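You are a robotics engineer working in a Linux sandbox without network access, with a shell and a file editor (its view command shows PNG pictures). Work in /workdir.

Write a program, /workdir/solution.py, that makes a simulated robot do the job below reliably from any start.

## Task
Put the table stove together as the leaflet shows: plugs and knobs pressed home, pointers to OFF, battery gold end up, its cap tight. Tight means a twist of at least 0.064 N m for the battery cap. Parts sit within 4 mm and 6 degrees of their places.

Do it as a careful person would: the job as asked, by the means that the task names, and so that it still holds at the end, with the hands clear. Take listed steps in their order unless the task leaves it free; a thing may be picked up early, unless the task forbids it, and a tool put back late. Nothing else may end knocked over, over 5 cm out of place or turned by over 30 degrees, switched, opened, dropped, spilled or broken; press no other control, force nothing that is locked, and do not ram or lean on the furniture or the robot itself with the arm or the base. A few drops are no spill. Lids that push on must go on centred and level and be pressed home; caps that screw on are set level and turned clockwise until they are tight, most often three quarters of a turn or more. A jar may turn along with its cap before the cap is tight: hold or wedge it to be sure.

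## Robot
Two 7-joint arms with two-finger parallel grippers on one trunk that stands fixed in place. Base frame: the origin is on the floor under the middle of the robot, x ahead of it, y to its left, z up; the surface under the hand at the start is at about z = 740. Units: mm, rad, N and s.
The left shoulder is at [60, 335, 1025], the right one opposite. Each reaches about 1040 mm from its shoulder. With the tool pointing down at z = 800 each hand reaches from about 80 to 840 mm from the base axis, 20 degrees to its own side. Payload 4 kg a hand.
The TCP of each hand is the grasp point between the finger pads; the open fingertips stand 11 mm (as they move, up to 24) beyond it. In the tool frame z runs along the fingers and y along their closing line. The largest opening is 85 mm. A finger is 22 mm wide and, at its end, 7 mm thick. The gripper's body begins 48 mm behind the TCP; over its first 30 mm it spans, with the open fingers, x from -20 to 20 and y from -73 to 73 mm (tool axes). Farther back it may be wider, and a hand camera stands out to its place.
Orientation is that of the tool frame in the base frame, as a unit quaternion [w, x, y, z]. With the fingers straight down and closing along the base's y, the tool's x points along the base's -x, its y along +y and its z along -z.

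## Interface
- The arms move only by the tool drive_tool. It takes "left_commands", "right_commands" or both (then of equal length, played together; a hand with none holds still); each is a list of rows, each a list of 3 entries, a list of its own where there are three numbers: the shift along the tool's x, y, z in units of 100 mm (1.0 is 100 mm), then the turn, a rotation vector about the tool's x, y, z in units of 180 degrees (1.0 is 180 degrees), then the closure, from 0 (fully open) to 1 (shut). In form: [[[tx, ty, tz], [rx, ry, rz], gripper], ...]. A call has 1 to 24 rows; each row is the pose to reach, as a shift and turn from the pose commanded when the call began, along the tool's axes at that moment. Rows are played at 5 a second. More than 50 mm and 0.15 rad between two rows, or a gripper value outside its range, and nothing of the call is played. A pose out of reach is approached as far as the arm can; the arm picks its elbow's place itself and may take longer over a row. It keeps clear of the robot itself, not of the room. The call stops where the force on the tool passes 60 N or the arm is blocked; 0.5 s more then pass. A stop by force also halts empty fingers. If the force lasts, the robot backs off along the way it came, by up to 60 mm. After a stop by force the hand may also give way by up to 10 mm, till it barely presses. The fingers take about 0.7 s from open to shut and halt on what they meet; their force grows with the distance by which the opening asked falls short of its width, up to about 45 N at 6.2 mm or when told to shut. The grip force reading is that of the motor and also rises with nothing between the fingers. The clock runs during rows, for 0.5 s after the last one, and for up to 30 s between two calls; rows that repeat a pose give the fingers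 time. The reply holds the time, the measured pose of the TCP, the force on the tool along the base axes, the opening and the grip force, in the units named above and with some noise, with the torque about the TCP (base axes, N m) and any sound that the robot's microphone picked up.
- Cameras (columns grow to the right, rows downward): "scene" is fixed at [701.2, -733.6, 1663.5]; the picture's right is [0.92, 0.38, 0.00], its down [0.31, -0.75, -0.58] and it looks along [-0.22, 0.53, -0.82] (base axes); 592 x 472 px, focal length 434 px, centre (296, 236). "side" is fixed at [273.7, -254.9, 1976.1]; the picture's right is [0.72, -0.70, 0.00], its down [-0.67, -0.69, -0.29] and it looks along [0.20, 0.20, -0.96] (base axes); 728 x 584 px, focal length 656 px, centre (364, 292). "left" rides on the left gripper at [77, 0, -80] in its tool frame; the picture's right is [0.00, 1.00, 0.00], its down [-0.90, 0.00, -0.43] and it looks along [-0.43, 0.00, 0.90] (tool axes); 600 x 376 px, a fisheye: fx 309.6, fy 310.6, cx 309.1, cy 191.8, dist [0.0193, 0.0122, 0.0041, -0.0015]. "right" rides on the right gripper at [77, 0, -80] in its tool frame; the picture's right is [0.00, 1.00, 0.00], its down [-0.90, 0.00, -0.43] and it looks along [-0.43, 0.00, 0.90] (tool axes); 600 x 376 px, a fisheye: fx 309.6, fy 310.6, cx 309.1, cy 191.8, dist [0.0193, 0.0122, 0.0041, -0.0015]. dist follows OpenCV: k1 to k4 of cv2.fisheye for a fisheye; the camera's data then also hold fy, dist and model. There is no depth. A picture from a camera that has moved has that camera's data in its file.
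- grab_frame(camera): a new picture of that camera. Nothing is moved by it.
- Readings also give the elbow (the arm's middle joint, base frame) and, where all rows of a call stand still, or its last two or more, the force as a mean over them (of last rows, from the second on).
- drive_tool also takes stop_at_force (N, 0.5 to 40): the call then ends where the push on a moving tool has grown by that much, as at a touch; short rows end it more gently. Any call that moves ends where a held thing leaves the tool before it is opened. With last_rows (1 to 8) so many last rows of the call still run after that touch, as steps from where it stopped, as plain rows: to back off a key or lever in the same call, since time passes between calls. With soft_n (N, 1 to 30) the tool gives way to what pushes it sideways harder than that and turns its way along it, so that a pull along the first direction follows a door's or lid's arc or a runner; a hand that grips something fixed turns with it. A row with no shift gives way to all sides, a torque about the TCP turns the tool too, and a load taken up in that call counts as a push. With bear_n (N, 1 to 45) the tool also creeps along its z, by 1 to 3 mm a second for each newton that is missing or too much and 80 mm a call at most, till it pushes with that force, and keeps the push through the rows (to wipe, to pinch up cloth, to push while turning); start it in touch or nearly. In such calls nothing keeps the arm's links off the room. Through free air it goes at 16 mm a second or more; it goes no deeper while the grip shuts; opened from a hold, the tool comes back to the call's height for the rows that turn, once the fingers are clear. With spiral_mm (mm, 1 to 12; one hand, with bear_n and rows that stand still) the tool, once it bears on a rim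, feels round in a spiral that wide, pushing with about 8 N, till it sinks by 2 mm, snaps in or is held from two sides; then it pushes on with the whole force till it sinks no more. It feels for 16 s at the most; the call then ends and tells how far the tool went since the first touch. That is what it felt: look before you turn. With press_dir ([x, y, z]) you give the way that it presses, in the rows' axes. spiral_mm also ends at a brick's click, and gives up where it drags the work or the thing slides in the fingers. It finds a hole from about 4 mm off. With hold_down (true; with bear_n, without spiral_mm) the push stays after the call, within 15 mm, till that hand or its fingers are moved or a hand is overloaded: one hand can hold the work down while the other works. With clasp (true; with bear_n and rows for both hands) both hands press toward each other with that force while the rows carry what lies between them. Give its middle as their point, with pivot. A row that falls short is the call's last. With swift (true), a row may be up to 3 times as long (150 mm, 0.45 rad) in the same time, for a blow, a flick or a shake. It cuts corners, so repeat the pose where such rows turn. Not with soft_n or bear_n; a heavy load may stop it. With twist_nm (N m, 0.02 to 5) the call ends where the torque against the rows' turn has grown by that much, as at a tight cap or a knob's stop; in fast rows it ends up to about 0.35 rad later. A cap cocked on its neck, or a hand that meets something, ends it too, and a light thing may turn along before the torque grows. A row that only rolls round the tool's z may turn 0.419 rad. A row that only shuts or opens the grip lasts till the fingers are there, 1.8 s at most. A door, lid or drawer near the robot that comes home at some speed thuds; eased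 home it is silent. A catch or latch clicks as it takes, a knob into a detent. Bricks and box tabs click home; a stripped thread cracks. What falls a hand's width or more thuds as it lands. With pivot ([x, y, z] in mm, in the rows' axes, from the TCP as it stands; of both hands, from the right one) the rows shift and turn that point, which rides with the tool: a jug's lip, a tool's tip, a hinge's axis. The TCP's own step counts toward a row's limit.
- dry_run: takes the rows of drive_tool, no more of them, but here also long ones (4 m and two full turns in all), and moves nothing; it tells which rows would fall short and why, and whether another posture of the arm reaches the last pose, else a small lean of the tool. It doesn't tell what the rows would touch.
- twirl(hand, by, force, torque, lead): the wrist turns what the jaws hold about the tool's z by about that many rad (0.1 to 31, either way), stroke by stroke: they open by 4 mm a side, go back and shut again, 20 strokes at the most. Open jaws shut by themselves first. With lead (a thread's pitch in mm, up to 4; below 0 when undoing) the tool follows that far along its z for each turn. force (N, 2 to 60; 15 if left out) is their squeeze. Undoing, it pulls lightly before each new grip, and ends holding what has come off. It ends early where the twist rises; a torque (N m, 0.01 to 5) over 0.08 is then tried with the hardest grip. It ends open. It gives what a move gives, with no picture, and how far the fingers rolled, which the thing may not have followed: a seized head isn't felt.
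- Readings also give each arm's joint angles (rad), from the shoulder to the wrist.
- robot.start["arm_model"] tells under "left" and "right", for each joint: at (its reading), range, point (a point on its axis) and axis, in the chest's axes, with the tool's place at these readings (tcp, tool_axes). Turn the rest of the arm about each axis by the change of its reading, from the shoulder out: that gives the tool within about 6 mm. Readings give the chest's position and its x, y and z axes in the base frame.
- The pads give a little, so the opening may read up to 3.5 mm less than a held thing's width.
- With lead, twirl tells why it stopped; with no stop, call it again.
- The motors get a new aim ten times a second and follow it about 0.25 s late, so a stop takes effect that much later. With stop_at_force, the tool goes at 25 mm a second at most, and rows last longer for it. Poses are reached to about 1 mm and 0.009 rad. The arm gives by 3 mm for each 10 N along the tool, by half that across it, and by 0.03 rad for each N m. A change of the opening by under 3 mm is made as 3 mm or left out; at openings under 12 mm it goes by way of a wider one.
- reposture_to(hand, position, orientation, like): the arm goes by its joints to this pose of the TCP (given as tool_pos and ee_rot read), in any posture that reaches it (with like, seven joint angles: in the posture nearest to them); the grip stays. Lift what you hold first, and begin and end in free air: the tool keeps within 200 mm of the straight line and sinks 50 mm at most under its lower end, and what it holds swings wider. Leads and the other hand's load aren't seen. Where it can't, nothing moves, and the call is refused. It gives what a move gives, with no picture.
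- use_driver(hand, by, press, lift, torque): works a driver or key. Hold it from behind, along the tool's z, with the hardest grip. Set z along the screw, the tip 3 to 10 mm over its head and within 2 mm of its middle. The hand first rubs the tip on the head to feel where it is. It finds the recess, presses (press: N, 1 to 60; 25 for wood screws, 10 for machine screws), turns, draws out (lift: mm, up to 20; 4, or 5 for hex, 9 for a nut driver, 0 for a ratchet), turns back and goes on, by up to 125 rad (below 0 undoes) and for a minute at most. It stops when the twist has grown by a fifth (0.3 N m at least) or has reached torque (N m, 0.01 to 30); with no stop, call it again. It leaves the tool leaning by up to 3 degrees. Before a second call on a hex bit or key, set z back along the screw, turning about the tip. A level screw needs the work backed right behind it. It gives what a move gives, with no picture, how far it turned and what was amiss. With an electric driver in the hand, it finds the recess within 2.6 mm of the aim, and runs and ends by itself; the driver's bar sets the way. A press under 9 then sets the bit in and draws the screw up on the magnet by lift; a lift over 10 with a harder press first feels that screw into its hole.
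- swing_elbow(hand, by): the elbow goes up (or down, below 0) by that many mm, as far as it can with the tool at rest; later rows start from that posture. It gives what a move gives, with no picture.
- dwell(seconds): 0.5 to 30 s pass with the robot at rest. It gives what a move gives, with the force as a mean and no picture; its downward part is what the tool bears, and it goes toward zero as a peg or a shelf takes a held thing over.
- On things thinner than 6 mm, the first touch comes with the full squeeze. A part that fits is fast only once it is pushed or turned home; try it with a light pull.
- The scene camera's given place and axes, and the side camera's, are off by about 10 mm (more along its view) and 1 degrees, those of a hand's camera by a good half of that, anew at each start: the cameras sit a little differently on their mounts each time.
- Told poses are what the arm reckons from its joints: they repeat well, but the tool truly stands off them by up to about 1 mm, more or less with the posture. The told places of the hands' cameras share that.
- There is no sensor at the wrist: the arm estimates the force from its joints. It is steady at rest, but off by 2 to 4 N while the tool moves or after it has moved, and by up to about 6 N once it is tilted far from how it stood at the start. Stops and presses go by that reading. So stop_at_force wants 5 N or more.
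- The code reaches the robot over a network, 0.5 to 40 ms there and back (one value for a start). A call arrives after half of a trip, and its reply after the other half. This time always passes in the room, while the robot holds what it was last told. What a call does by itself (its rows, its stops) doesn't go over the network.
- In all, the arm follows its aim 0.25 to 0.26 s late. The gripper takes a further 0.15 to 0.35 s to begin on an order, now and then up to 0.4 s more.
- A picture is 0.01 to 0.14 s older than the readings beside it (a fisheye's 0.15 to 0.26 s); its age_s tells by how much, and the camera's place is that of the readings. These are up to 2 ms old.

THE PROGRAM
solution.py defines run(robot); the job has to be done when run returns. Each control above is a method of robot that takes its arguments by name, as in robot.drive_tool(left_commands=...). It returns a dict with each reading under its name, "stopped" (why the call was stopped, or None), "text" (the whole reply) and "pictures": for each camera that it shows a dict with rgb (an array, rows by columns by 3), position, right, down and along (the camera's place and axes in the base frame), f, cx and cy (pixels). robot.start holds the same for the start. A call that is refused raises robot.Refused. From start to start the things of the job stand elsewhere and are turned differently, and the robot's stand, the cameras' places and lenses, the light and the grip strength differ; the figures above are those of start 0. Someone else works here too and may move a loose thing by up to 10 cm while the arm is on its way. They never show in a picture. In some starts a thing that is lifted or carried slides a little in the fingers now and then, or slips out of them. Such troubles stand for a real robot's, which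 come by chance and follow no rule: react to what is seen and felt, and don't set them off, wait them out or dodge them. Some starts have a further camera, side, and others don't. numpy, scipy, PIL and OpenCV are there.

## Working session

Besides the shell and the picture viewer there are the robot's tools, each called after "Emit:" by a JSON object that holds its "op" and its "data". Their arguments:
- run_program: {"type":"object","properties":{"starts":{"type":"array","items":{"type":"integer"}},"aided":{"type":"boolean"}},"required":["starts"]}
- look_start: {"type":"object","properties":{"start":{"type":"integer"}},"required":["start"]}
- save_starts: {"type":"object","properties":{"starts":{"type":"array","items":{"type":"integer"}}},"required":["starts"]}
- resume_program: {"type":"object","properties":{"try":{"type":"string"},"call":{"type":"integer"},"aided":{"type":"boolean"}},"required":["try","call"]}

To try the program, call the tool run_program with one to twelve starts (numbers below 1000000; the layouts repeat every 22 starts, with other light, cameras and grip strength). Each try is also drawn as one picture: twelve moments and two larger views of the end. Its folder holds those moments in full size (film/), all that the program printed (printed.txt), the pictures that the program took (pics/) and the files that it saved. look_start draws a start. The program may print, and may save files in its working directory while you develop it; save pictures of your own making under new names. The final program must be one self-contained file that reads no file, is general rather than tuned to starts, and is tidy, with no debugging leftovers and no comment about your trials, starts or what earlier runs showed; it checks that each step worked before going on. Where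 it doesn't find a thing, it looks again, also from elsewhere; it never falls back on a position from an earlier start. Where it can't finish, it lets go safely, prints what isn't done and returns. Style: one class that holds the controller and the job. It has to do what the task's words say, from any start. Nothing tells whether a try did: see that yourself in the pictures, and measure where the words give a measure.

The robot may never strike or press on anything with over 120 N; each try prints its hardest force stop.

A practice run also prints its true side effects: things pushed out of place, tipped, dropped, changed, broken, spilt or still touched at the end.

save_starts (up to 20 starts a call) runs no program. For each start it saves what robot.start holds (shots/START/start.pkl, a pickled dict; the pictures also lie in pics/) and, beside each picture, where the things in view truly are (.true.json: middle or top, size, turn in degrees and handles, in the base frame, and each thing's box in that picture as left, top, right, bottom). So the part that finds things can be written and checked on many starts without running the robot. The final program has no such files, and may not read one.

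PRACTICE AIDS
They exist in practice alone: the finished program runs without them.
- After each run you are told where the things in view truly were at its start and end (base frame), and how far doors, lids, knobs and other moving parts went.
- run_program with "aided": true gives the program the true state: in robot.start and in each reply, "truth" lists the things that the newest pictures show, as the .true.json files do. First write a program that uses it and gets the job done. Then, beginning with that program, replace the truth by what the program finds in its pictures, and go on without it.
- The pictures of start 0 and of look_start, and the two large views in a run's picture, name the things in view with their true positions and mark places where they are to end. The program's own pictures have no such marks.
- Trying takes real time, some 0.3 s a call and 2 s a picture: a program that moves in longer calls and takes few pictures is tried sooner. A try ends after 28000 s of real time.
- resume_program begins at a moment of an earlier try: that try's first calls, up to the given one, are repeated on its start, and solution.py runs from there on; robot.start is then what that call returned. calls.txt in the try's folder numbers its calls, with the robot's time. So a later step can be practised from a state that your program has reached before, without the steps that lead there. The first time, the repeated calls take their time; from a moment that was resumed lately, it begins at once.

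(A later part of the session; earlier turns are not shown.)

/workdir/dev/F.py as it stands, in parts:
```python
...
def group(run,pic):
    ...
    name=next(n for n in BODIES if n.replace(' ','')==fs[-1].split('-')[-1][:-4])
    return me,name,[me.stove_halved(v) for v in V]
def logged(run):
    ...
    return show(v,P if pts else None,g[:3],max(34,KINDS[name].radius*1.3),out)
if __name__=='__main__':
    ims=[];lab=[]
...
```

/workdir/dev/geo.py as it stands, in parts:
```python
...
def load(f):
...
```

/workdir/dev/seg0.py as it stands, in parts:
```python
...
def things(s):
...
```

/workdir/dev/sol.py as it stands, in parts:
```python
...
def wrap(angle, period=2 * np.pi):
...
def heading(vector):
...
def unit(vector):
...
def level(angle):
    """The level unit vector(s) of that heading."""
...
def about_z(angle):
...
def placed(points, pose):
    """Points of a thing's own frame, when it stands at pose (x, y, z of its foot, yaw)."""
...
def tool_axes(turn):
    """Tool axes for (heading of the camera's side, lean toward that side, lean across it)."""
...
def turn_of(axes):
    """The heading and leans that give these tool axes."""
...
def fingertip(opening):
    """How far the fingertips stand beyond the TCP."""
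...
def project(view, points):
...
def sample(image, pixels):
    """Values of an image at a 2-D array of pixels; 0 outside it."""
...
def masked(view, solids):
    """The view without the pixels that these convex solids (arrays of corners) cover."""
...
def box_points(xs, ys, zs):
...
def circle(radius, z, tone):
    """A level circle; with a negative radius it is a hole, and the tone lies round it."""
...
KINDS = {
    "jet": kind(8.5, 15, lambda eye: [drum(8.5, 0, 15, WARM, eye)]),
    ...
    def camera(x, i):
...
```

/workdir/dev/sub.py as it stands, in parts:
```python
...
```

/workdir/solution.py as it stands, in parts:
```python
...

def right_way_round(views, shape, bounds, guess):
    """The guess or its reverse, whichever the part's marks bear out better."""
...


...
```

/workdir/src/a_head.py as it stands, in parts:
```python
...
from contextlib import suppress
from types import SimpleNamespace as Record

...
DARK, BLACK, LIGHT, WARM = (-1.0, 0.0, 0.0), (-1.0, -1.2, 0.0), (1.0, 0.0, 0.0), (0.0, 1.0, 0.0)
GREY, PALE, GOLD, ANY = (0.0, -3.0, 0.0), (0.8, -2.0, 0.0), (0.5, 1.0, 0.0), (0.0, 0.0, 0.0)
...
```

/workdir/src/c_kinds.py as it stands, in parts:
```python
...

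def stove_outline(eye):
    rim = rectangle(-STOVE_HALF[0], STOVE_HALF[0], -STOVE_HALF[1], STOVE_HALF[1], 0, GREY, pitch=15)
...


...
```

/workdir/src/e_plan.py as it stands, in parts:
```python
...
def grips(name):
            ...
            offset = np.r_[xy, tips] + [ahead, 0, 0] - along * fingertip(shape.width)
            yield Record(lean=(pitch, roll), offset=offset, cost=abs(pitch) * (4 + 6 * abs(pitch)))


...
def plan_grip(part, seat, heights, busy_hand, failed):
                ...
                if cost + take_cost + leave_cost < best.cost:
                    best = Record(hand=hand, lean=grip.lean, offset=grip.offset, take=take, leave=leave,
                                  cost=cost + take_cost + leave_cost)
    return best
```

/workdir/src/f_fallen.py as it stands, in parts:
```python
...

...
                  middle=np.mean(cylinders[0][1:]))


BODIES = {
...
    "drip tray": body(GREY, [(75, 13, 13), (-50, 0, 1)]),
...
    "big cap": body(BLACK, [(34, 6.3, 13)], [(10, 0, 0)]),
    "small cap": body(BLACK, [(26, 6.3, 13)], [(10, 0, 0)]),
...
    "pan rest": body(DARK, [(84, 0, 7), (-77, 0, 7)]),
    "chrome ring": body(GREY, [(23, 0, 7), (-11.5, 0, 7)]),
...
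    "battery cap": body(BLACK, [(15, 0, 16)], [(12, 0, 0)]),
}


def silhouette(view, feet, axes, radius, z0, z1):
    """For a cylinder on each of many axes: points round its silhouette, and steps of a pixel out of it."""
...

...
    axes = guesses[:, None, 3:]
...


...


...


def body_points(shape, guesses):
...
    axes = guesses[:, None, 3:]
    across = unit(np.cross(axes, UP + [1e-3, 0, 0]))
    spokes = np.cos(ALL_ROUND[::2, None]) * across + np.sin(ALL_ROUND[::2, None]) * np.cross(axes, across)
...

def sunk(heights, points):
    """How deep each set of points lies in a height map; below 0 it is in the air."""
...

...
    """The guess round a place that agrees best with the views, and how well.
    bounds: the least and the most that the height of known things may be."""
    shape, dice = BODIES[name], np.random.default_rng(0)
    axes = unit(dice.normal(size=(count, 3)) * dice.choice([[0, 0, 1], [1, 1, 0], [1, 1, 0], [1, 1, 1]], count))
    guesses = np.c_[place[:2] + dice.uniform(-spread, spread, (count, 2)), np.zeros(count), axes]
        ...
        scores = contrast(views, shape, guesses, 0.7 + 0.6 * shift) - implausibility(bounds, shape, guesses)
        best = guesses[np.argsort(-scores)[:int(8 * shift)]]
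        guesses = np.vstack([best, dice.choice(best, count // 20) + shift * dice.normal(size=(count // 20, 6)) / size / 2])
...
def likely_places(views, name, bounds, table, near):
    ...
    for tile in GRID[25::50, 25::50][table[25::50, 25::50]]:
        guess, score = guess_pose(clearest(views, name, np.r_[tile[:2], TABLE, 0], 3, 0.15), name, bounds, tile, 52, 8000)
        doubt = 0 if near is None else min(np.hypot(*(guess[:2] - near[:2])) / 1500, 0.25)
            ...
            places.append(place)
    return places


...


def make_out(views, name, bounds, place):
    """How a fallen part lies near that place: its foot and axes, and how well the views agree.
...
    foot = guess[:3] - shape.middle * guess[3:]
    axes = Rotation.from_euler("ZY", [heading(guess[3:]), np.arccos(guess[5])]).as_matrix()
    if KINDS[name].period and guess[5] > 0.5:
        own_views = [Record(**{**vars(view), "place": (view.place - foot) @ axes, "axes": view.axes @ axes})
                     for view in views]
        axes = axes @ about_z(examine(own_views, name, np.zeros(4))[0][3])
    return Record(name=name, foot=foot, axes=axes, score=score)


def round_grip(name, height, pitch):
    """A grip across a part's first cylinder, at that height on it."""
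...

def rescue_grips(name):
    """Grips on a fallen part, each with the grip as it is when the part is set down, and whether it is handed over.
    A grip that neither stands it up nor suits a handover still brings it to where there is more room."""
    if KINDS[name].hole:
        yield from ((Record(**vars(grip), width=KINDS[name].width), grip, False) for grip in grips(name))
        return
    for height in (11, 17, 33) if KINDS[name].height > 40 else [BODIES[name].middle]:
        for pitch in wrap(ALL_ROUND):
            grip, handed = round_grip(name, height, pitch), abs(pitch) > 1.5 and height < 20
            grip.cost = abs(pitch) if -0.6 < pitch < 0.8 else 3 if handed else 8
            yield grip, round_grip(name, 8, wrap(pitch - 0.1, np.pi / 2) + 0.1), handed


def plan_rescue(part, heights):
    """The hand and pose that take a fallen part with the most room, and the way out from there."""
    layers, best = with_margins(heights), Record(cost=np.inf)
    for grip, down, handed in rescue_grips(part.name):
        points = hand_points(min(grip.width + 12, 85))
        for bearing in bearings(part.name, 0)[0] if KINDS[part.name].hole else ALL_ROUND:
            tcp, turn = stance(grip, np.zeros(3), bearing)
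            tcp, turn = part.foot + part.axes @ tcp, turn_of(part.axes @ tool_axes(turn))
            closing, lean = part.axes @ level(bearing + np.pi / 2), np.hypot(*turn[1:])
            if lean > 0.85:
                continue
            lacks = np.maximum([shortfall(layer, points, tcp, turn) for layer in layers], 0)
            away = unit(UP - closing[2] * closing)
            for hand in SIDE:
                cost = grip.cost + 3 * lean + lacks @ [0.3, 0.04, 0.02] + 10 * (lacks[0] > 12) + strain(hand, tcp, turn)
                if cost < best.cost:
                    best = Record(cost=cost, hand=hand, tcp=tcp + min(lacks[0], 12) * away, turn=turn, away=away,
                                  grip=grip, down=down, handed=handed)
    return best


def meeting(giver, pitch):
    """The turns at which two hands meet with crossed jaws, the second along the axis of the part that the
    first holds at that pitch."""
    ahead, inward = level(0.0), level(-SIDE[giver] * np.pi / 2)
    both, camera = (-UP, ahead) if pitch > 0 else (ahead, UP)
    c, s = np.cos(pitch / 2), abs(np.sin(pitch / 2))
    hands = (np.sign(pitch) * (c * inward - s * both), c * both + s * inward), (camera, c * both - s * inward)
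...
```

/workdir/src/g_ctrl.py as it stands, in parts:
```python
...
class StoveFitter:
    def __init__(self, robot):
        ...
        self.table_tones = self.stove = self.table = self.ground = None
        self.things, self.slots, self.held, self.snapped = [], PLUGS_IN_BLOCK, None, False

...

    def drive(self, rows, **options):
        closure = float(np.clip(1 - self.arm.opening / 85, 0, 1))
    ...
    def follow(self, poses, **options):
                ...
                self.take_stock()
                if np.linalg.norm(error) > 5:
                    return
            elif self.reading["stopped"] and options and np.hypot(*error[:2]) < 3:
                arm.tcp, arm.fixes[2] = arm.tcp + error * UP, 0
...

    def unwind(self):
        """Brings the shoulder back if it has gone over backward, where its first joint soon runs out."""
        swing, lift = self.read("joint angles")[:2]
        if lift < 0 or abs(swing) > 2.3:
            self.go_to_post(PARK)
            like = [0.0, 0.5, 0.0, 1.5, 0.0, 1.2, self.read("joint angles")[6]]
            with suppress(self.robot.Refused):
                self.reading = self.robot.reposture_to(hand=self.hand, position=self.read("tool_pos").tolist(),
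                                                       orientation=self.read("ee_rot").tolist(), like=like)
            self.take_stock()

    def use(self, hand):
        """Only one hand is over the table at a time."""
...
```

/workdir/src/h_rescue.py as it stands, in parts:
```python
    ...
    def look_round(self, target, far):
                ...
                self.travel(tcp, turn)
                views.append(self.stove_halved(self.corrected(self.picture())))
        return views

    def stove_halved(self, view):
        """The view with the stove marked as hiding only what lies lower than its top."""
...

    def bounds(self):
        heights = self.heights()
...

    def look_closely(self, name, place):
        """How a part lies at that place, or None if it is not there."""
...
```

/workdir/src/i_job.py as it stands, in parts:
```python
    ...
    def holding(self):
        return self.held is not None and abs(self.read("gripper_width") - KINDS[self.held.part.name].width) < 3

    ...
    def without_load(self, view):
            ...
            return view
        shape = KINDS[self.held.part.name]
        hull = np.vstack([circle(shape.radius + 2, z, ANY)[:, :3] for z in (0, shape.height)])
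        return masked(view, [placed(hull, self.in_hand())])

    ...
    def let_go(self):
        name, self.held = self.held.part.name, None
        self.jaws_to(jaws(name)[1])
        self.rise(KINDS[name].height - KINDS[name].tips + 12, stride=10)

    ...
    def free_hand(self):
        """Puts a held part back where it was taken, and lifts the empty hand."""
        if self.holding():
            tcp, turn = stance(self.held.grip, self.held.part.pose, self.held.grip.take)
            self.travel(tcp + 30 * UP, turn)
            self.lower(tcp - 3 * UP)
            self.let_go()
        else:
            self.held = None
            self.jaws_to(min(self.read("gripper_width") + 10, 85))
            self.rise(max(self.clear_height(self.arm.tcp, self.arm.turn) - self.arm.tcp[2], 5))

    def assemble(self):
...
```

```bash
cd /workdir/dev && python - <<'E'
from sub import *
span('f_fallen.py','def body(tone','def silhouette','''def body(tone, cylinders, marks=(), mark_tone=ANY):
    """marks: further cylinders or end rims that tell its ends apart; without any it is taken to be right side up."""
    return Record(tone=tone, cylinders=cylinders, marks=list(marks), mark_tone=mark_tone,
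                  middle=np.mean(cylinders[0][1:]))


BODIES = {
    "throat": body(GREY, [(19, 0, 28)], [(15.6, 28, 28), (9.8, 0, 0)]),
    "spark plug": body(WHITE, [(4, 0, 44)], [(0.9, 45, 50)]),
    "drip tray": body(GREY, [(75, 13, 13), (-50, 0, 1)]),
    "big head": body(WARM, [(35, 11.5, 23)], [(14.5, 0, 0), (11, 23, 23)]),
    "small head": body(WARM, [(27, 11.5, 23)], [(14.5, 0, 0), (11, 23, 23)]),
    "big cap": body(BLACK, [(34, 6.3, 13)], [(10, 0, 0)]),
    "small cap": body(BLACK, [(26, 6.3, 13)], [(10, 0, 0)]),
    "simmer cap": body(WARM, [(14, 10, 18)], [(6, 0, 0), (6, 0, 6)]),
    "pan rest": body(DARK, [(84, 0, 7), (-77, 0, 7)]),
    "chrome ring": body(GREY, [(23, 0, 7), (-11.5, 0, 7)]),
    "knob": body(BLACK, [(18, 0, 12)], [(3.2, 0, 0), (7, 22, 28), (17, 22, 28)]),
    "battery": body(WARM, [(7, 0, 49)], [(7, 0, 36)], RED),
    "battery cap": body(BLACK, [(15, 0, 16)], [(12, 0, 0)]),
}


''')
span('f_fallen.py','def contrast(','def sunk(','''def edge_rise(view, guesses, middle, cylinder, tone, gap):
    """How clearly (up to 1) the picture changes across each guess's silhouette of a cylinder, and not along it,
    within gap pixels to either side; and which of these points are in sight."""
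    axes = guesses[:, None, 3:]
    points, outward = silhouette(view, guesses[:, None, :3] - middle * axes, axes, *cylinder)
    pixels = project(view, points)
    out = gap * unit(project(view, points + outward) - pixels)
    across, along = [np.log((sample(view.colour, pixels - to) + 1) / (sample(view.colour, pixels + to) + 1)) @ TONES
                     for to in (out, out[..., ::-1] * [1, -1])]
    sizes = np.linalg.norm(np.array([across, along]) * np.float32([1.5, 2, 2]), axis=-1)
    rise = np.tanh(np.maximum(sizes[0] - sizes[1], 0) / 0.2)
    if any(tone):
        rise = rise * (0.4 + 0.6 * np.tanh(3 * (across @ tone) / (sizes[0] + 0.1)))
    return rise, sample(view.free, pixels) > np.where(points[..., 2] > TOP - 2, 0.49, 0.99)


def contrast(views, shape, guesses, gap):
    """How well the views bear out each guess's silhouette."""
    rises, seen = map(np.hstack, zip(*[edge_rise(view, guesses, shape.middle, cylinder, shape.tone, gap)
                                       for view in views for cylinder in shape.cylinders]))
    return (rises * seen).sum(1) / np.maximum(seen.sum(1), 0.6 * seen.shape[1])


def mark_evidence(view, shape, guesses):
    """How far the marks speak for each guess; a rim counts, for or against, only where its end faces the camera."""
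    toward, evidence = (unit(view.place - guesses[:, :3]) * guesses[:, 3:]).sum(1), 0.0
    for radius, z0, z1 in shape.marks:
        rise, seen = edge_rise(view, guesses, shape.middle, (radius, z0, z1), shape.mark_tone, 1.3)
        shown = np.clip(np.sign(z0 - shape.middle) * toward / 0.3, 0, 1) if z0 == z1 else 1
        evidence = evidence + shown * ((rise - 0.3) * seen).mean(1)
    return evidence


def body_points(shape, guesses):
    """Points on a part's cylinders and axis, for each guess."""
    axes = guesses[:, None, 3:]
    across = unit(np.cross(axes, UP + [1e-3, 0, 0]))
    spokes = np.cos(ALL_ROUND[::2, None]) * across + np.sin(ALL_ROUND[::2, None]) * np.cross(axes, across)
    rims = [radius * spokes + (z - shape.middle) * axes for radius, *ends in shape.cylinders + shape.marks for z in set(ends)]
    radius, z0, z1 = shape.cylinders[0]
    keel = np.linspace(z0 - shape.middle, z1 - shape.middle, 9)[:, None] * axes + radius * np.cross(axes, across)
    return guesses[:, None, :3] + np.hstack(rims + [keel])


''')
span('f_fallen.py','def right_way_round(','def round_grip(','''def best_shift(view, shape, guess):
    """Each view is a little off by itself: the shift of a guess that suits it best, and the merit there."""
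    shifts = np.c_[box_points(*[np.linspace(-2.4, 2.4, 17)] * 2, [0]), np.zeros((17 * 17, 3))]
    merits = contrast([view], shape, guess + shifts, 1) + 0.4 * mark_evidence(view, shape, guess + shifts)
    return np.r_[shifts[np.argmax(merits), :2], merits.max()]


def make_out(views, name, bounds, place):
    """How a fallen part lies near that place: its foot and axes, and how well the views agree.
    The free fit and its reverse compete with the same part resting flat on an end or on its side."""
    shape, results = BODIES[name], []
    guess, _ = guess_pose(views, name, bounds, place, 25, 24000)
    for axis, resting in (guess[3:], False), (UP, True), (unit(guess[3:] * [1, 1, 0] + 1e-6), True):
        for way in (1, -1) if shape.marks else [np.copysign(1, axis[2])]:
            option = np.r_[guess[:3], way * axis][None]
            depth = sunk(bounds[0], body_points(shape, option))
            option[:, 2] += depth * (abs(depth) < (7 if resting else 3))
            *shift, merit = np.mean([best_shift(view, shape, option) for view in views], 0)
            option[:, :2] += shift
            results.append((merit + 0.05 * resting - implausibility(bounds, shape, option)[0], option[0]))
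    score, guess = max(results, key=lambda result: result[0])
    foot = guess[:3] - shape.middle * guess[3:]
    axes = Rotation.from_euler("ZY", [heading(guess[3:]), np.arccos(guess[5])]).as_matrix()
    if KINDS[name].period and guess[5] > 0.5:
        own_views = [Record(**{**vars(view), "place": (view.place - foot) @ axes, "axes": view.axes @ axes})
                     for view in views]
        axes = axes @ about_z(examine(own_views, name, np.zeros(4))[0][3])
    return Record(name=name, foot=foot, axes=axes, score=score)


''')
sub('a_head.py',('''GREY, PALE, GOLD, ANY = (0.0, -3.0, 0.0), (0.8, -2.0, 0.0), (0.5, 1.0, 0.0), (0.0, 0.0, 0.0)''','''GREY, PALE, GOLD, ANY = (0.0, -3.0, 0.0), (0.8, -2.0, 0.0), (0.5, 1.0, 0.0), (0.0, 0.0, 0.0)
WHITE, RED = (1.5, -1.0, 0.0), (0.0, -0.4, 1.0)'''))
E
cat > t17.py <<'E'
from F import *
from multiprocessing import Pool
LAB={('023_start1',29):100,('023_start1',32):180,('023_start1',35):0,('023_start1',52):0,('023_start2',71):0,('023_start6',69):0,('023_start0',76):90}
try: LAB.update(eval(open('lab.txt').read()))
except FileNotFoundError: pass
def one(a):
    run,(pic,name,g)=a; me,_,V=group(run,pic); t0=time.time()
    p=make_out(V,name,me.bounds(),g[:3]); tilt=np.degrees(np.arccos(p.axes[2,2])); c=p.foot+p.axes[:,2]*KINDS[name].height/2
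    T=[t for v in V for t in (v.truth or []) if t['name'].endswith(name.split()[-1]) and abs(max(t['size'])-max(2*KINDS[name].radius,KINDS[name].height))<1.5 and np.linalg.norm(t['centre']-c)<18]
    tt=LAB.get((run,pic),T[0]['tilt'] if T else None); e=np.linalg.norm(T[0]['centre']-c) if T else 0
    bad=tt is None or abs(tt-tilt)>7 or e>2.5
    return bad,'%s:%d %s t%d/%s e%.1f s%.2f'%(run.replace('start',''),pic,name,tilt,tt,e,p.score),name,p.score
if __name__=='__main__':
    runs=[r.split('/')[-1] for a in sys.argv[1].split(',') for r in sorted(glob.glob(f'../runs/{a}*'))]
    J=[(r,x) for r in runs for x in logged(r) if len(sys.argv)<3 or x[1] in sys.argv[2:]]
    R=Pool(2).map(one,J); print('\n'.join(r[1] for r in R if r[0])); print(sum(not r[0] for r in R),'good of',len(R),{n:round(min(r[3] for r in R if r[2]==n and not r[0]),2) for n in {r[2] for r in R if not r[0]}})
E
OMP_NUM_THREADS=1 python t17.py 023 | sed 's/np.float64//g'
```

```text
023_0:29 spark plug t163/None e0.0 s0.59
023_0:44 spark plug t180/0 e15.0 s0.50
023_0:59 spark plug t165/0 e15.0 s0.55
023_0:79 spark plug t89/None e0.0 s0.92
023_0:82 spark plug t98/None e0.0 s0.88
023_0:85 spark plug t90/None e0.0 s0.86
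023_0:88 spark plug t89/None e0.0 s0.90
023_0:123 small head t180/None e0.0 s0.28
023_0:126 small head t59/None e0.0 s0.13
023_0:129 small head t93/None e0.0 s0.43
023_0:144 small head t180/None e0.0 s0.28
023_0:147 small head t93/None e0.0 s0.44
023_1:29 knob t0/100 e0.0 s0.72
023_1:69 spark plug t180/None e0.0 s0.63
023_1:72 spark plug t89/None e0.0 s0.94
023_1:75 spark plug t97/None e0.0 s0.76
023_1:78 spark plug t97/None e0.0 s0.74
023_1:81 spark plug t98/None e0.0 s0.76
023_2:29 spark plug t180/None e0.0 s0.55
023_2:138 throat t180/None e0.0 s0.88
023_4:66 simmer cap t32/42 e1.7 s0.82
023_4:96 simmer cap t180/42 e8.7 s0.77
023_4:130 big head t180/None e0.0 s1.08
023_4:150 spark plug t180/None e0.0 s0.59
023_4:153 spark plug t79/None e0.0 s0.22
023_5:103 small head t180/None e0.0 s1.15
023_6:86 throat t180/0 e1.0 s0.67
023_6:89 throat t180/None e0.0 s0.87
023_6:126 small head t180/None e0.0 s1.13
50 good of 79 {'battery': (0.87), 'small head': (0.85), 'knob': (0.9), 'drip tray': (0.86), 'simmer cap': (0.83), 'throat': (0.47), 'big cap': (0.86), 'battery cap': (0.85), 'spark plug': (0.6), 'pan rest': (0.93), 'big head': (0.87), 'small cap': (0.89)}
```

```bash
cd /workdir/dev && cat > t18.py <<'E'
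from F import *
for run,pic in [('023_start2',135),('023_start2',138),('023_start2',141),('023_start6',86),('023_start6',89),('023_start6',92),('023_start6',109)]:
    me,name,V=group(run,pic); g=next(x[2] for x in logged(run) if x[0]==pic); sh=BODIES[name]; g=np.r_[g[:2],754,0,0,1][None]
    row=[]
    for v in V:
        sh0=body(GREY,[(19,0,28),(18.8,28,28)]); s=best_shift(v,sh0,g); gg=g+np.r_[s[:2],0,0,0,0]
        row.append([edge_rise(v,gg,14,c,t,1.3)[0].mean() for c,t in [((19,0,28),GREY),((18.8,28,28),ANY),((15.6,28,28),ANY),((15.0,28,28),ANY),((14.4,28,28),ANY),((9.8,28,28),ANY),((9.8,28,28),DARK),((9.8,16,16),ANY),((9.8,16,16),DARK)]])
    print(run,pic,np.mean(row,0))
E
python t18.py
```

```text
023_start2 135 [0.5  0.91 0.79 0.79 0.83 0.24 0.16 0.97 0.82]
023_start2 138 [0.58 0.94 0.01 0.01 0.02 0.98 0.95 0.25 0.21]
023_start2 141 [0.5  0.92 0.82 0.78 0.83 0.27 0.2  0.96 0.83]
023_start6 86 [0.64 0.97 0.78 0.63 0.8  0.26 0.19 0.97 0.91]
023_start6 89 [0.57 0.95 0.02 0.02 0.02 1.   0.96 0.27 0.22]
023_start6 92 [0.53 0.95 0.89 0.77 0.82 0.41 0.24 0.98 0.88]
023_start6 109 [0.52 0.93 0.83 0.77 0.87 0.27 0.12 0.97 0.86]
```

```bash
cd /workdir/dev && python - <<'E'
from sub import *
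sub('f_fallen.py',('[(15.6, 28, 28), (9.8, 0, 0)]','[(19, 28, 28), (15.6, 28, 28), (9.8, 16, 16), (19, 0, 0), (9.8, 0, 0)]'),
('def mark_evidence(view, shape, guesses):','def mark_evidence(view, shape, guesses, gap):'),
('shape.mark_tone, 1.3)','shape.mark_tone, gap + 0.3)'),
('    return evidence\n','    return 0.4 * evidence\n'),
('0.4 * mark_evidence(view, shape, guess + shifts)','mark_evidence(view, shape, guess + shifts, 1)'),
('''def guess_pose(views, name, bounds, place, spread, count):''','''def guess_pose(views, name, bounds, place, close):'''),
('''    shape, dice = BODIES[name], np.random.default_rng(0)
''','''    shape, dice, (spread, count) = BODIES[name], np.random.default_rng(0), (25, 24000) if close else (52, 8000)
'''),
('''        best = guesses[np.argsort''','''        if close:
            scores += np.mean([mark_evidence(view, shape, guesses, 0.7 + 0.6 * shift) for view in views], 0)
        best = guesses[np.argsort'''),
('tile, 52, 8000)','tile, False)'),('place, 25, 24000)','place, True)'))
sub('h_rescue.py',('views.append(self.stove_halved(self.corrected(self.picture())))','views.append(self.corrected(self.picture()))'))
span('h_rescue.py','    def stove_halved','    def bounds','''    def for_fallen(self, views, name):
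        """The views without the known parts of that name, and with the stove half free: it hides only what is lower."""
        twins = [placed(hull(name), thing.pose) for thing in self.things if thing.name == name]
        return [masked(Record(**{**vars(view), "free": (view.free + self.without_stove(view).free) / 2}), twins)
                for view in views]

''')
span('h_rescue.py','    def look_closely',None,'''    def look_closely(self, name, places):
        """How a part lies at the first of these places that clearly shows it, else at the likeliest; or None."""
        best = Record(score=0.55)
        for place in places:
            views = self.for_fallen(self.look_round(place, max(140, 2.6 * KINDS[name].radius)), name)
            if len(views) > 1:
                best = max(best, make_out(views, name, self.bounds(), place), key=lambda part: part.score)
            if best.score > 0.75:
                break
        return best if best.score > 0.55 else None

    def rescue(self, name, views, near):
        """Looks for a part that may lie any way up, and stands it up if it has to."""
        part = self.look_closely(name, likely_places(self.for_fallen(views, name), name, self.bounds(), self.table, near))
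        for _ in range(4):
            if part and part.axes[2, 2] < 0.99:
                part = self.look_closely(name, [self.stand_up(part)])
        if part and part.axes[2, 2] >= 0.99:
            self.things.append(thing_at(name, np.r_[part.foot, heading(part.axes[:, 0])]))

    def stand_up(self, part):
        """Takes a fallen part and sets it down on a free spot, right side up if it can; tells where it then is."""
        plan = plan_rescue(part, self.heights(), self.missed)
        if plan.cost == np.inf:
            raise RuntimeError(f"the fallen {part.name} is out of reach")
        self.use(plan.hand)
        self.arm.opening, above = plan.opening, plan.tcp + 25 * plan.away
        self.travel(np.r_[above[:2], max(above[2] + 30, self.clear_height(above, plan.turn))], plan.turn)
        if self.lower(above, stride=5, force=8) < 3:
            self.lower(plan.tcp - UP, stride=4, force=8)
        if not self.is_at(plan.tcp, plan.turn) or abs(self.jaws_to(0) - plan.grip.width) > 3:
            self.missed.append(plan)
            self.free_hand()
            return part.foot + BODIES[part.name].middle * part.axes[:, 2]
        self.bound_for_table(part.name, plan.down)
        self.move((above, plan.turn), stride=8)
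        self.rise(self.tallest() - TABLE)
        if plan.handed:
            self.hand_over(part.name, plan.grip)
        spot = self.held.part.pose[:3]
        self.free_hand()
        return spot + BODIES[part.name].middle * UP

    def bound_for_table(self, name, grip):
        """Notes that the working hand holds a part that is to be set down on a free spot."""
        heights = self.heights()
        spot, points = free_spot(self.hand, name, heights, self.table), hand_points(grip.width + 9)
        _, grip.take = best_stance(self.hand, grip, spot, ALL_ROUND, with_margins(heights), points)
        self.held = Record(part=thing_at(name, np.r_[spot, 0]), grip=grip)

    def hand_over(self, name, grip):
        """The other hand takes the held part by its top, if it can, and is then the working hand."""
        def way_in(tcp, turn):
            return [(tcp + [0, 190 * SIDE[self.hand], 0], turn * [1, 0, 0]), (tcp - 70 * tool_axes(turn)[:, 2], turn)]

        giver, taker = sorted(SIDE, key=lambda hand: hand != self.hand)
        giving, taking = meeting(giver, grip.lean[0])
        by_top, opening, taken = round_grip(name, BODIES[name].cylinders[0][2] - 2, 0), min(grip.width + 16, 85), False
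        self.move(*way_in(MEETING, giving), (MEETING, giving), settle=3)
        if not self.is_at(MEETING, giving):
            return
        tcp = self.read("tool_pos") + self.measured_axes() @ tool_axes((0, *grip.lean)).T @ (by_top.offset - grip.offset)
        try:
            self.hand = taker
            self.unwind()
            self.arm.opening = opening
            self.move(*way_in(tcp, taking), settle=3)
            if self.is_at(*way_in(tcp, taking)[1]):
                self.lower(tcp, stride=5, force=10)
                taken = self.is_at(tcp, taking) and abs(self.jaws_to(0) - grip.width) < 3
        finally:
            self.hand = giver if taken else taker
            self.jaws_to(opening)
            self.move(*way_in(self.arm.tcp, self.arm.turn)[::-1], stride=25)
            self.go_to_post(PARK)
            self.hand = taker if taken else giver
        if taken:
            self.bound_for_table(name, by_top)
        self.move(way_in(self.arm.tcp, self.arm.turn)[0])
''')
span('f_fallen.py','def rescue_grips','def meeting','''def rescue_grips(name):
    """Grips on a fallen part, each with the grip as it is when the part is set down, and whether it is handed over.
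    A grip that neither stands it up nor suits a handover still brings it to where there is more room."""
    if KINDS[name].hole:
        yield from ((grip, grip, False) for grip in grips(name))
        return
    length = KINDS[name].height
    for height in (11, 17, 27, 37) if length > 40 else [BODIES[name].middle]:
        for pitch in wrap(ALL_ROUND):
            grip, stands = round_grip(name, height, pitch), -0.6 < pitch < 0.8
            handed = height < 20 and abs(pitch) > 1.5 and not -2.5 < pitch < -2
            grip.cost = abs(pitch) if stands else 3 if handed else 8
            yield grip, grip if stands else round_grip(name, 36, wrap(pitch - 0.1, np.pi / 2) + 0.1), handed
    if name in ("throat", "battery"):                   # from end to end
        along = tool_axes((0, 0, np.pi / 2))[:, 2]
        grip = Record(lean=(0, np.pi / 2), width=length, offset=length / 2 * UP + (7 - fingertip(length)) * along, cost=9)
        yield grip, Record(lean=(0, 0), width=length, offset=40 * UP), False


def plan_rescue(part, heights, missed):
    """The hand and pose that take a fallen part with the most room, and the way out from there.
    The hand is raised where that clears it of what the part lies on. missed: plans that came to nothing."""
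    layers, best = with_margins(heights), Record(cost=np.inf)
    for (grip, down, handed), play in product(rescue_grips(part.name), (12, 6)):
        points = hand_points(grip.width + play)
        for bearing in bearings(part.name, 0)[0] if KINDS[part.name].hole else ALL_ROUND:
            tcp, turn = stance(grip, np.zeros(3), bearing)
            tcp, axes = part.foot + part.axes @ tcp, part.axes @ tool_axes(turn)
            if axes[2, 2] > -0.66:
                continue
            closing, turn = part.axes @ level(bearing + np.pi / 2) if KINDS[part.name].hole else axes[:, 1], turn_of(axes)
            away = unit(UP - closing[2] * closing)
            lacks = np.maximum([shortfall(layer, points, tcp, turn) for layer in layers], 0)
            lift = lacks[0] if lacks[0] < 9 + 4 * abs(axes[2, 0]) else None
            cost = grip.cost + 3 * np.hypot(*turn[1:]) + lacks @ [0.3, 0.04, 0.02] + 10 * (lift is None) - play / 4
            tcp += away * (max(TABLE - (points @ axes[2]).min() - tcp[2], 0) if lift is None else lift)
            cost += 4 * sum(np.allclose(tcp, plan.tcp, atol=6) and np.allclose(turn, plan.turn, atol=0.4) for plan in missed)
            for hand in SIDE:
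                if cost + strain(hand, tcp, turn) < best.cost:
                    best = Record(cost=cost + strain(hand, tcp, turn), hand=hand, tcp=tcp, turn=turn, away=away,
                                  grip=grip, down=down, handed=handed, opening=grip.width + play)
    return best


''')
sub('f_fallen.py',('if pitch > 0 else (ahead, UP)','if pitch > -2.3 else (ahead, UP)'),('    return places\n','    return places[:6]\n'))
sub('a_head.py',('from types import','from itertools import product\nfrom types import'))
sub('e_plan.py',('yield Record(lean=(pitch, roll), offset=offset,','yield Record(lean=(pitch, roll), width=shape.width, offset=offset,'),
('''best = Record(hand=hand, lean=grip.lean, offset=grip.offset, take=take, leave=leave,
                                  cost=cost + take_cost + leave_cost)''','''best = Record(hand=hand, lean=grip.lean, offset=grip.offset, take=take, leave=leave,
                                  cost=cost + take_cost + leave_cost, width=grip.width)'''))
sub('g_ctrl.py',('self.things, self.slots, self.held, self.snapped = [], PLUGS_IN_BLOCK, None, False','self.things, self.slots, self.missed = [], PLUGS_IN_BLOCK, []\n        self.held, self.snapped = None, False'),
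('''                if np.linalg.norm(error) > 5:
                    return
''','''                if not self.is_at(*chunk[-1][:2], turned=0.012):
                    return
'''),
('    def drive(self, rows','''    def is_at(self, tcp, turn, turned=0.06):
        return np.linalg.norm(self.read("tool_pos") - tcp) < 5 and np.allclose(self.arm.axes, tool_axes(turn), atol=turned)

    def drive(self, rows'''))
span('g_ctrl.py','    def unwind','    def use','''    def unwind(self):
        """Brings the arm back if its shoulder or wrist has gone over, where their joints soon run out."""
        joints = self.read("joint angles")
        if min(joints[[1, 5]]) < 0 or max(np.abs(joints[[0, 4]])) > 2.3:
            self.go_to_post(PARK)
            with suppress(self.robot.Refused):
                self.reading = self.robot.reposture_to(hand=self.hand, position=self.read("tool_pos").tolist(),
                                                       orientation=[0, 0.5 ** 0.5, -SIDE[self.hand] * 0.5 ** 0.5, 0],
                                                       like=[0.0, 0.5, 0.0, 1.5, 0.0, 1.2, 2.3])
            self.take_stock()

''')
sub('i_job.py',('- KINDS[self.held.part.name].width) < 3','- self.held.grip.width) < 3'),
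('''        name, self.held = self.held.part.name, None
        self.jaws_to(jaws(name)[1])
''','''        name, width, self.held = self.held.part.name, self.held.grip.width, None
        self.jaws_to(max(jaws(name)[1], width + 8))
'''),
('''            self.travel(tcp + 30 * UP, turn)
            self.lower(tcp - 3 * UP)
            self.let_go()
        else:
            self.held = None
            self.jaws_to(min(self.read("gripper_width") + 10, 85))
            self.rise(max(self.clear_height(self.arm.tcp, self.arm.turn) - self.arm.tcp[2], 5))
''','''            self.travel(tcp + 25 * UP, turn)
            self.lower(tcp - 40 * UP, force=5)
            self.let_go()
        elif self.arm.opening == 0:
            self.jaws_to(min(self.read("gripper_width") + 10, 85))
        self.held = None
        self.rise(max(self.clear_height(self.arm.tcp, self.arm.turn) - self.arm.tcp[2], 5))
'''),('"""Puts a held part back where it was taken, and lifts the empty hand."""','"""Sets a held part down at its place on the table, and lifts the empty hand."""'))
sub('/workdir/dev/F.py',('[me.stove_halved(v) for v in V]','me.for_fallen(V,name)'))
E
python -c "
from T import *
for s in 1,-1: print(Rotation.from_matrix(tool_axes((-1.57*s,0,0))).as_quat())
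import glob,pickle
for f in sorted(glob.glob('../runs/023_start5/v*_recover*.pkl'))[::6]:
    h='left' if 'left' in f else 'right'; print(f[-30:],pickle.load(open(f,'rb'))['read'][h+'_joint angles'])
"; OMP_NUM_THREADS=1 python t17.py 023 | sed 's/np.float64//g' | grep -v "None e0.0 s\(0.[89]\|1\)"
```

```text
[ 0.71 -0.71  0.    0.  ]
[0.71 0.71 0.   0.  ]
015_right_recover-smallcap.pkl [-0.951, 0.248, -0.424, 1.651, -0.113, 1.391, 2.128]
v021_left_recover-smallcap.pkl [-0.274, 0.225, 0.429, 1.669, -0.283, 1.438, 2.334]
v038_left_recover-driptray.pkl [0.119, 0.295, 0.977, 1.682, -0.408, 1.497, 2.501]
044_right_recover-driptray.pkl [-0.915, 0.244, -0.372, 1.649, -0.131, 1.395, 2.143]
/v055_left_recover-bighead.pkl [0.33, 0.459, 1.4, 1.688, -0.562, 1.616, 2.716]
v061_right_recover-bighead.pkl [-0.499, 0.218, 0.154, 1.663, -0.236, 1.419, 2.272]
v072_right_recover-panrest.pkl [-0.333, 0.223, 0.358, 1.665, -0.272, 1.435, 2.32]
/v078_left_recover-panrest.pkl [-0.264, 0.223, 0.443, 1.672, -0.284, 1.436, 2.335]
89_right_recover-smallhead.pkl [-0.707, 0.223, -0.106, 1.662, -0.187, 1.401, 2.218]
095_left_recover-smallhead.pkl [0.07, 0.278, 0.895, 1.679, -0.382, 1.485, 2.47]
109_left_recover-simmercap.pkl [-0.731, 1.583, -2.328, 1.552, -1.494, -1.995, 3.054]
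15_right_recover-simmercap.pkl [-0.426, 0.22, 0.241, 1.663, -0.25, 1.428, 2.285]
124_left_recover-simmercap.pkl [-0.874, 1.466, -2.311, 1.728, -1.717, -2.047, 3.06]
30_right_recover-simmercap.pkl [-0.124, 0.239, 0.627, 1.676, -0.323, 1.452, 2.386]multiprocessing.pool.RemoteTraceback: 
"""
Traceback (most recent call last):
  File "/workdir/dev/t17.py", line 7, in one
    run,(pic,name,g)=a; me,_,V=group(run,pic); t0=time.time()
                               ~~~~~^^^^^^^^^
  File "/workdir/dev/F.py", line 9, in group
    return me,name,me.for_fallen(V,name)
                   ~~~~~~~~~~~~~^^^^^^^^
  File "/workdir/dev/sol.py", line 1221, in for_fallen
    twins = [placed(hull(name), thing.pose) for thing in self.things if thing.name == name]
                    ^^^^
NameError: name 'hull' is not defined
"""

The above exception was the direct cause of the following exception:

Traceback (most recent call last):
  File "/workdir/dev/t17.py", line 16, in <module>
    R=Pool(2).map(one,J); print('\n'.join(r[1] for r in R if r[0])); print(sum(not r[0] for r in R),'good of',len(R),{n:round(min(r[3] for r in R if r[2]==n and not r[0]),2) for n in {r[2] for r in R if not r[0]}})
NameError: name 'hull' is not defined
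```

```bash
cd /workdir/dev && python - <<'E'
from sub import *
sub('i_job.py',('''        shape = KINDS[self.held.part.name]
        hull = np.vstack([circle(shape.radius + 2, z, ANY)[:, :3] for z in (0, shape.height)])
        return masked(view, [placed(hull, self.in_hand())])''','''        return masked(view, [placed(hull(self.held.part.name), self.in_hand())])'''))
sub('c_kinds.py',('def stove_outline','''def hull(name):
    """Corners of a solid that encloses a thing."""
    return np.vstack([circle(KINDS[name].radius + 2, z, ANY)[:, :3] for z in (0, KINDS[name].height)])


def stove_outline'''))
E
OMP_NUM_THREADS=1 python t17.py 023 | sed 's/np.float64//g' | grep -v "None e0.0 s\(0.[89]\|1\)"
```

```text
023_0:29 spark plug t89/0 e12.4 s0.48
023_0:44 spark plug t163/0 e14.8 s0.55
023_0:59 spark plug t165/0 e15.1 s0.55
023_0:123 small head t180/None e0.0 s0.27
023_0:126 small head t99/None e0.0 s0.21
023_0:129 small head t93/None e0.0 s0.44
023_0:144 small head t180/None e0.0 s0.27
023_0:147 small head t93/None e0.0 s0.44
023_1:29 knob t9/100 e0.0 s0.73
023_1:35 knob t7/0 e0.0 s0.94
023_1:69 spark plug t89/None e0.0 s0.40
023_1:75 spark plug t90/None e0.0 s0.76
023_1:78 spark plug t97/None e0.0 s0.74
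023_1:81 spark plug t98/None e0.0 s0.77
023_2:29 spark plug t100/None e0.0 s0.40
023_2:135 throat t106/None e0.0 s0.09
023_4:66 simmer cap t31/42 e2.0 s0.83
023_4:81 simmer cap t34/42 e1.6 s0.82
023_4:96 simmer cap t145/42 e6.6 s0.78
023_4:150 spark plug t89/None e0.0 s0.53
023_4:153 spark plug t58/None e0.0 s0.25
023_6:52 simmer cap t134/0 e8.3 s1.01
023_6:86 throat t89/None e0.0 s0.20
46 good of 79 {'pan rest': (0.93), 'big cap': (0.86), 'simmer cap': (0.84), 'knob': (0.9), 'battery': (0.86), 'battery cap': (0.85), 'small head': (0.87), 'small cap': (0.89), 'big head': (0.87), 'spark plug': (0.61), 'throat': (1.25), 'drip tray': (0.86)}
```

```bash
cd /workdir; wc -l src/*; ls runs | tail -30; cat dev/mk.sh dev/mkdrop.sh
```

```text
   27 src/a_head.py
  193 src/b_geo.py
  113 src/c_kinds.py
  215 src/d_find.py
  150 src/e_plan.py
  231 src/f_fallen.py
  272 src/g_ctrl.py
  111 src/h_rescue.py
  304 src/i_job.py
 1616 total
019_start16
019_start18
019_start19
019_start20
019_start21
019_start22
019_start3
019_start7
020_start14
020_start15
020_start19
021_start14
022_start40
022_start41
022_start42
022_start43
022_start44
022_start45
022_start46
022_start47
022_start48
022_start49
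022_start50
022_start51
023_start0
023_start1
023_start2
023_start4
023_start5
023_start6
#!/bin/bash
# mk.sh [final]
cd /workdir; if [ "$1" = final ]; then cat src/[a-z]_*.py > solution.py; else cat src/[a-z]_*.py dev/tail.py > solution.py; fi; python -c "import solution" && wc -l solution.py
#!/bin/bash
# mkdrop.sh "DROPS" NDROP SEED SHARES
cd /workdir; dev/mk.sh; echo "DROPS,NDROP,SEED,SHARES=[$1],$2,$3,[${4:-0,0,.2,.5}]" >> solution.py; cat dev/x_drop.py >> solution.py; python -c "import solution"
```

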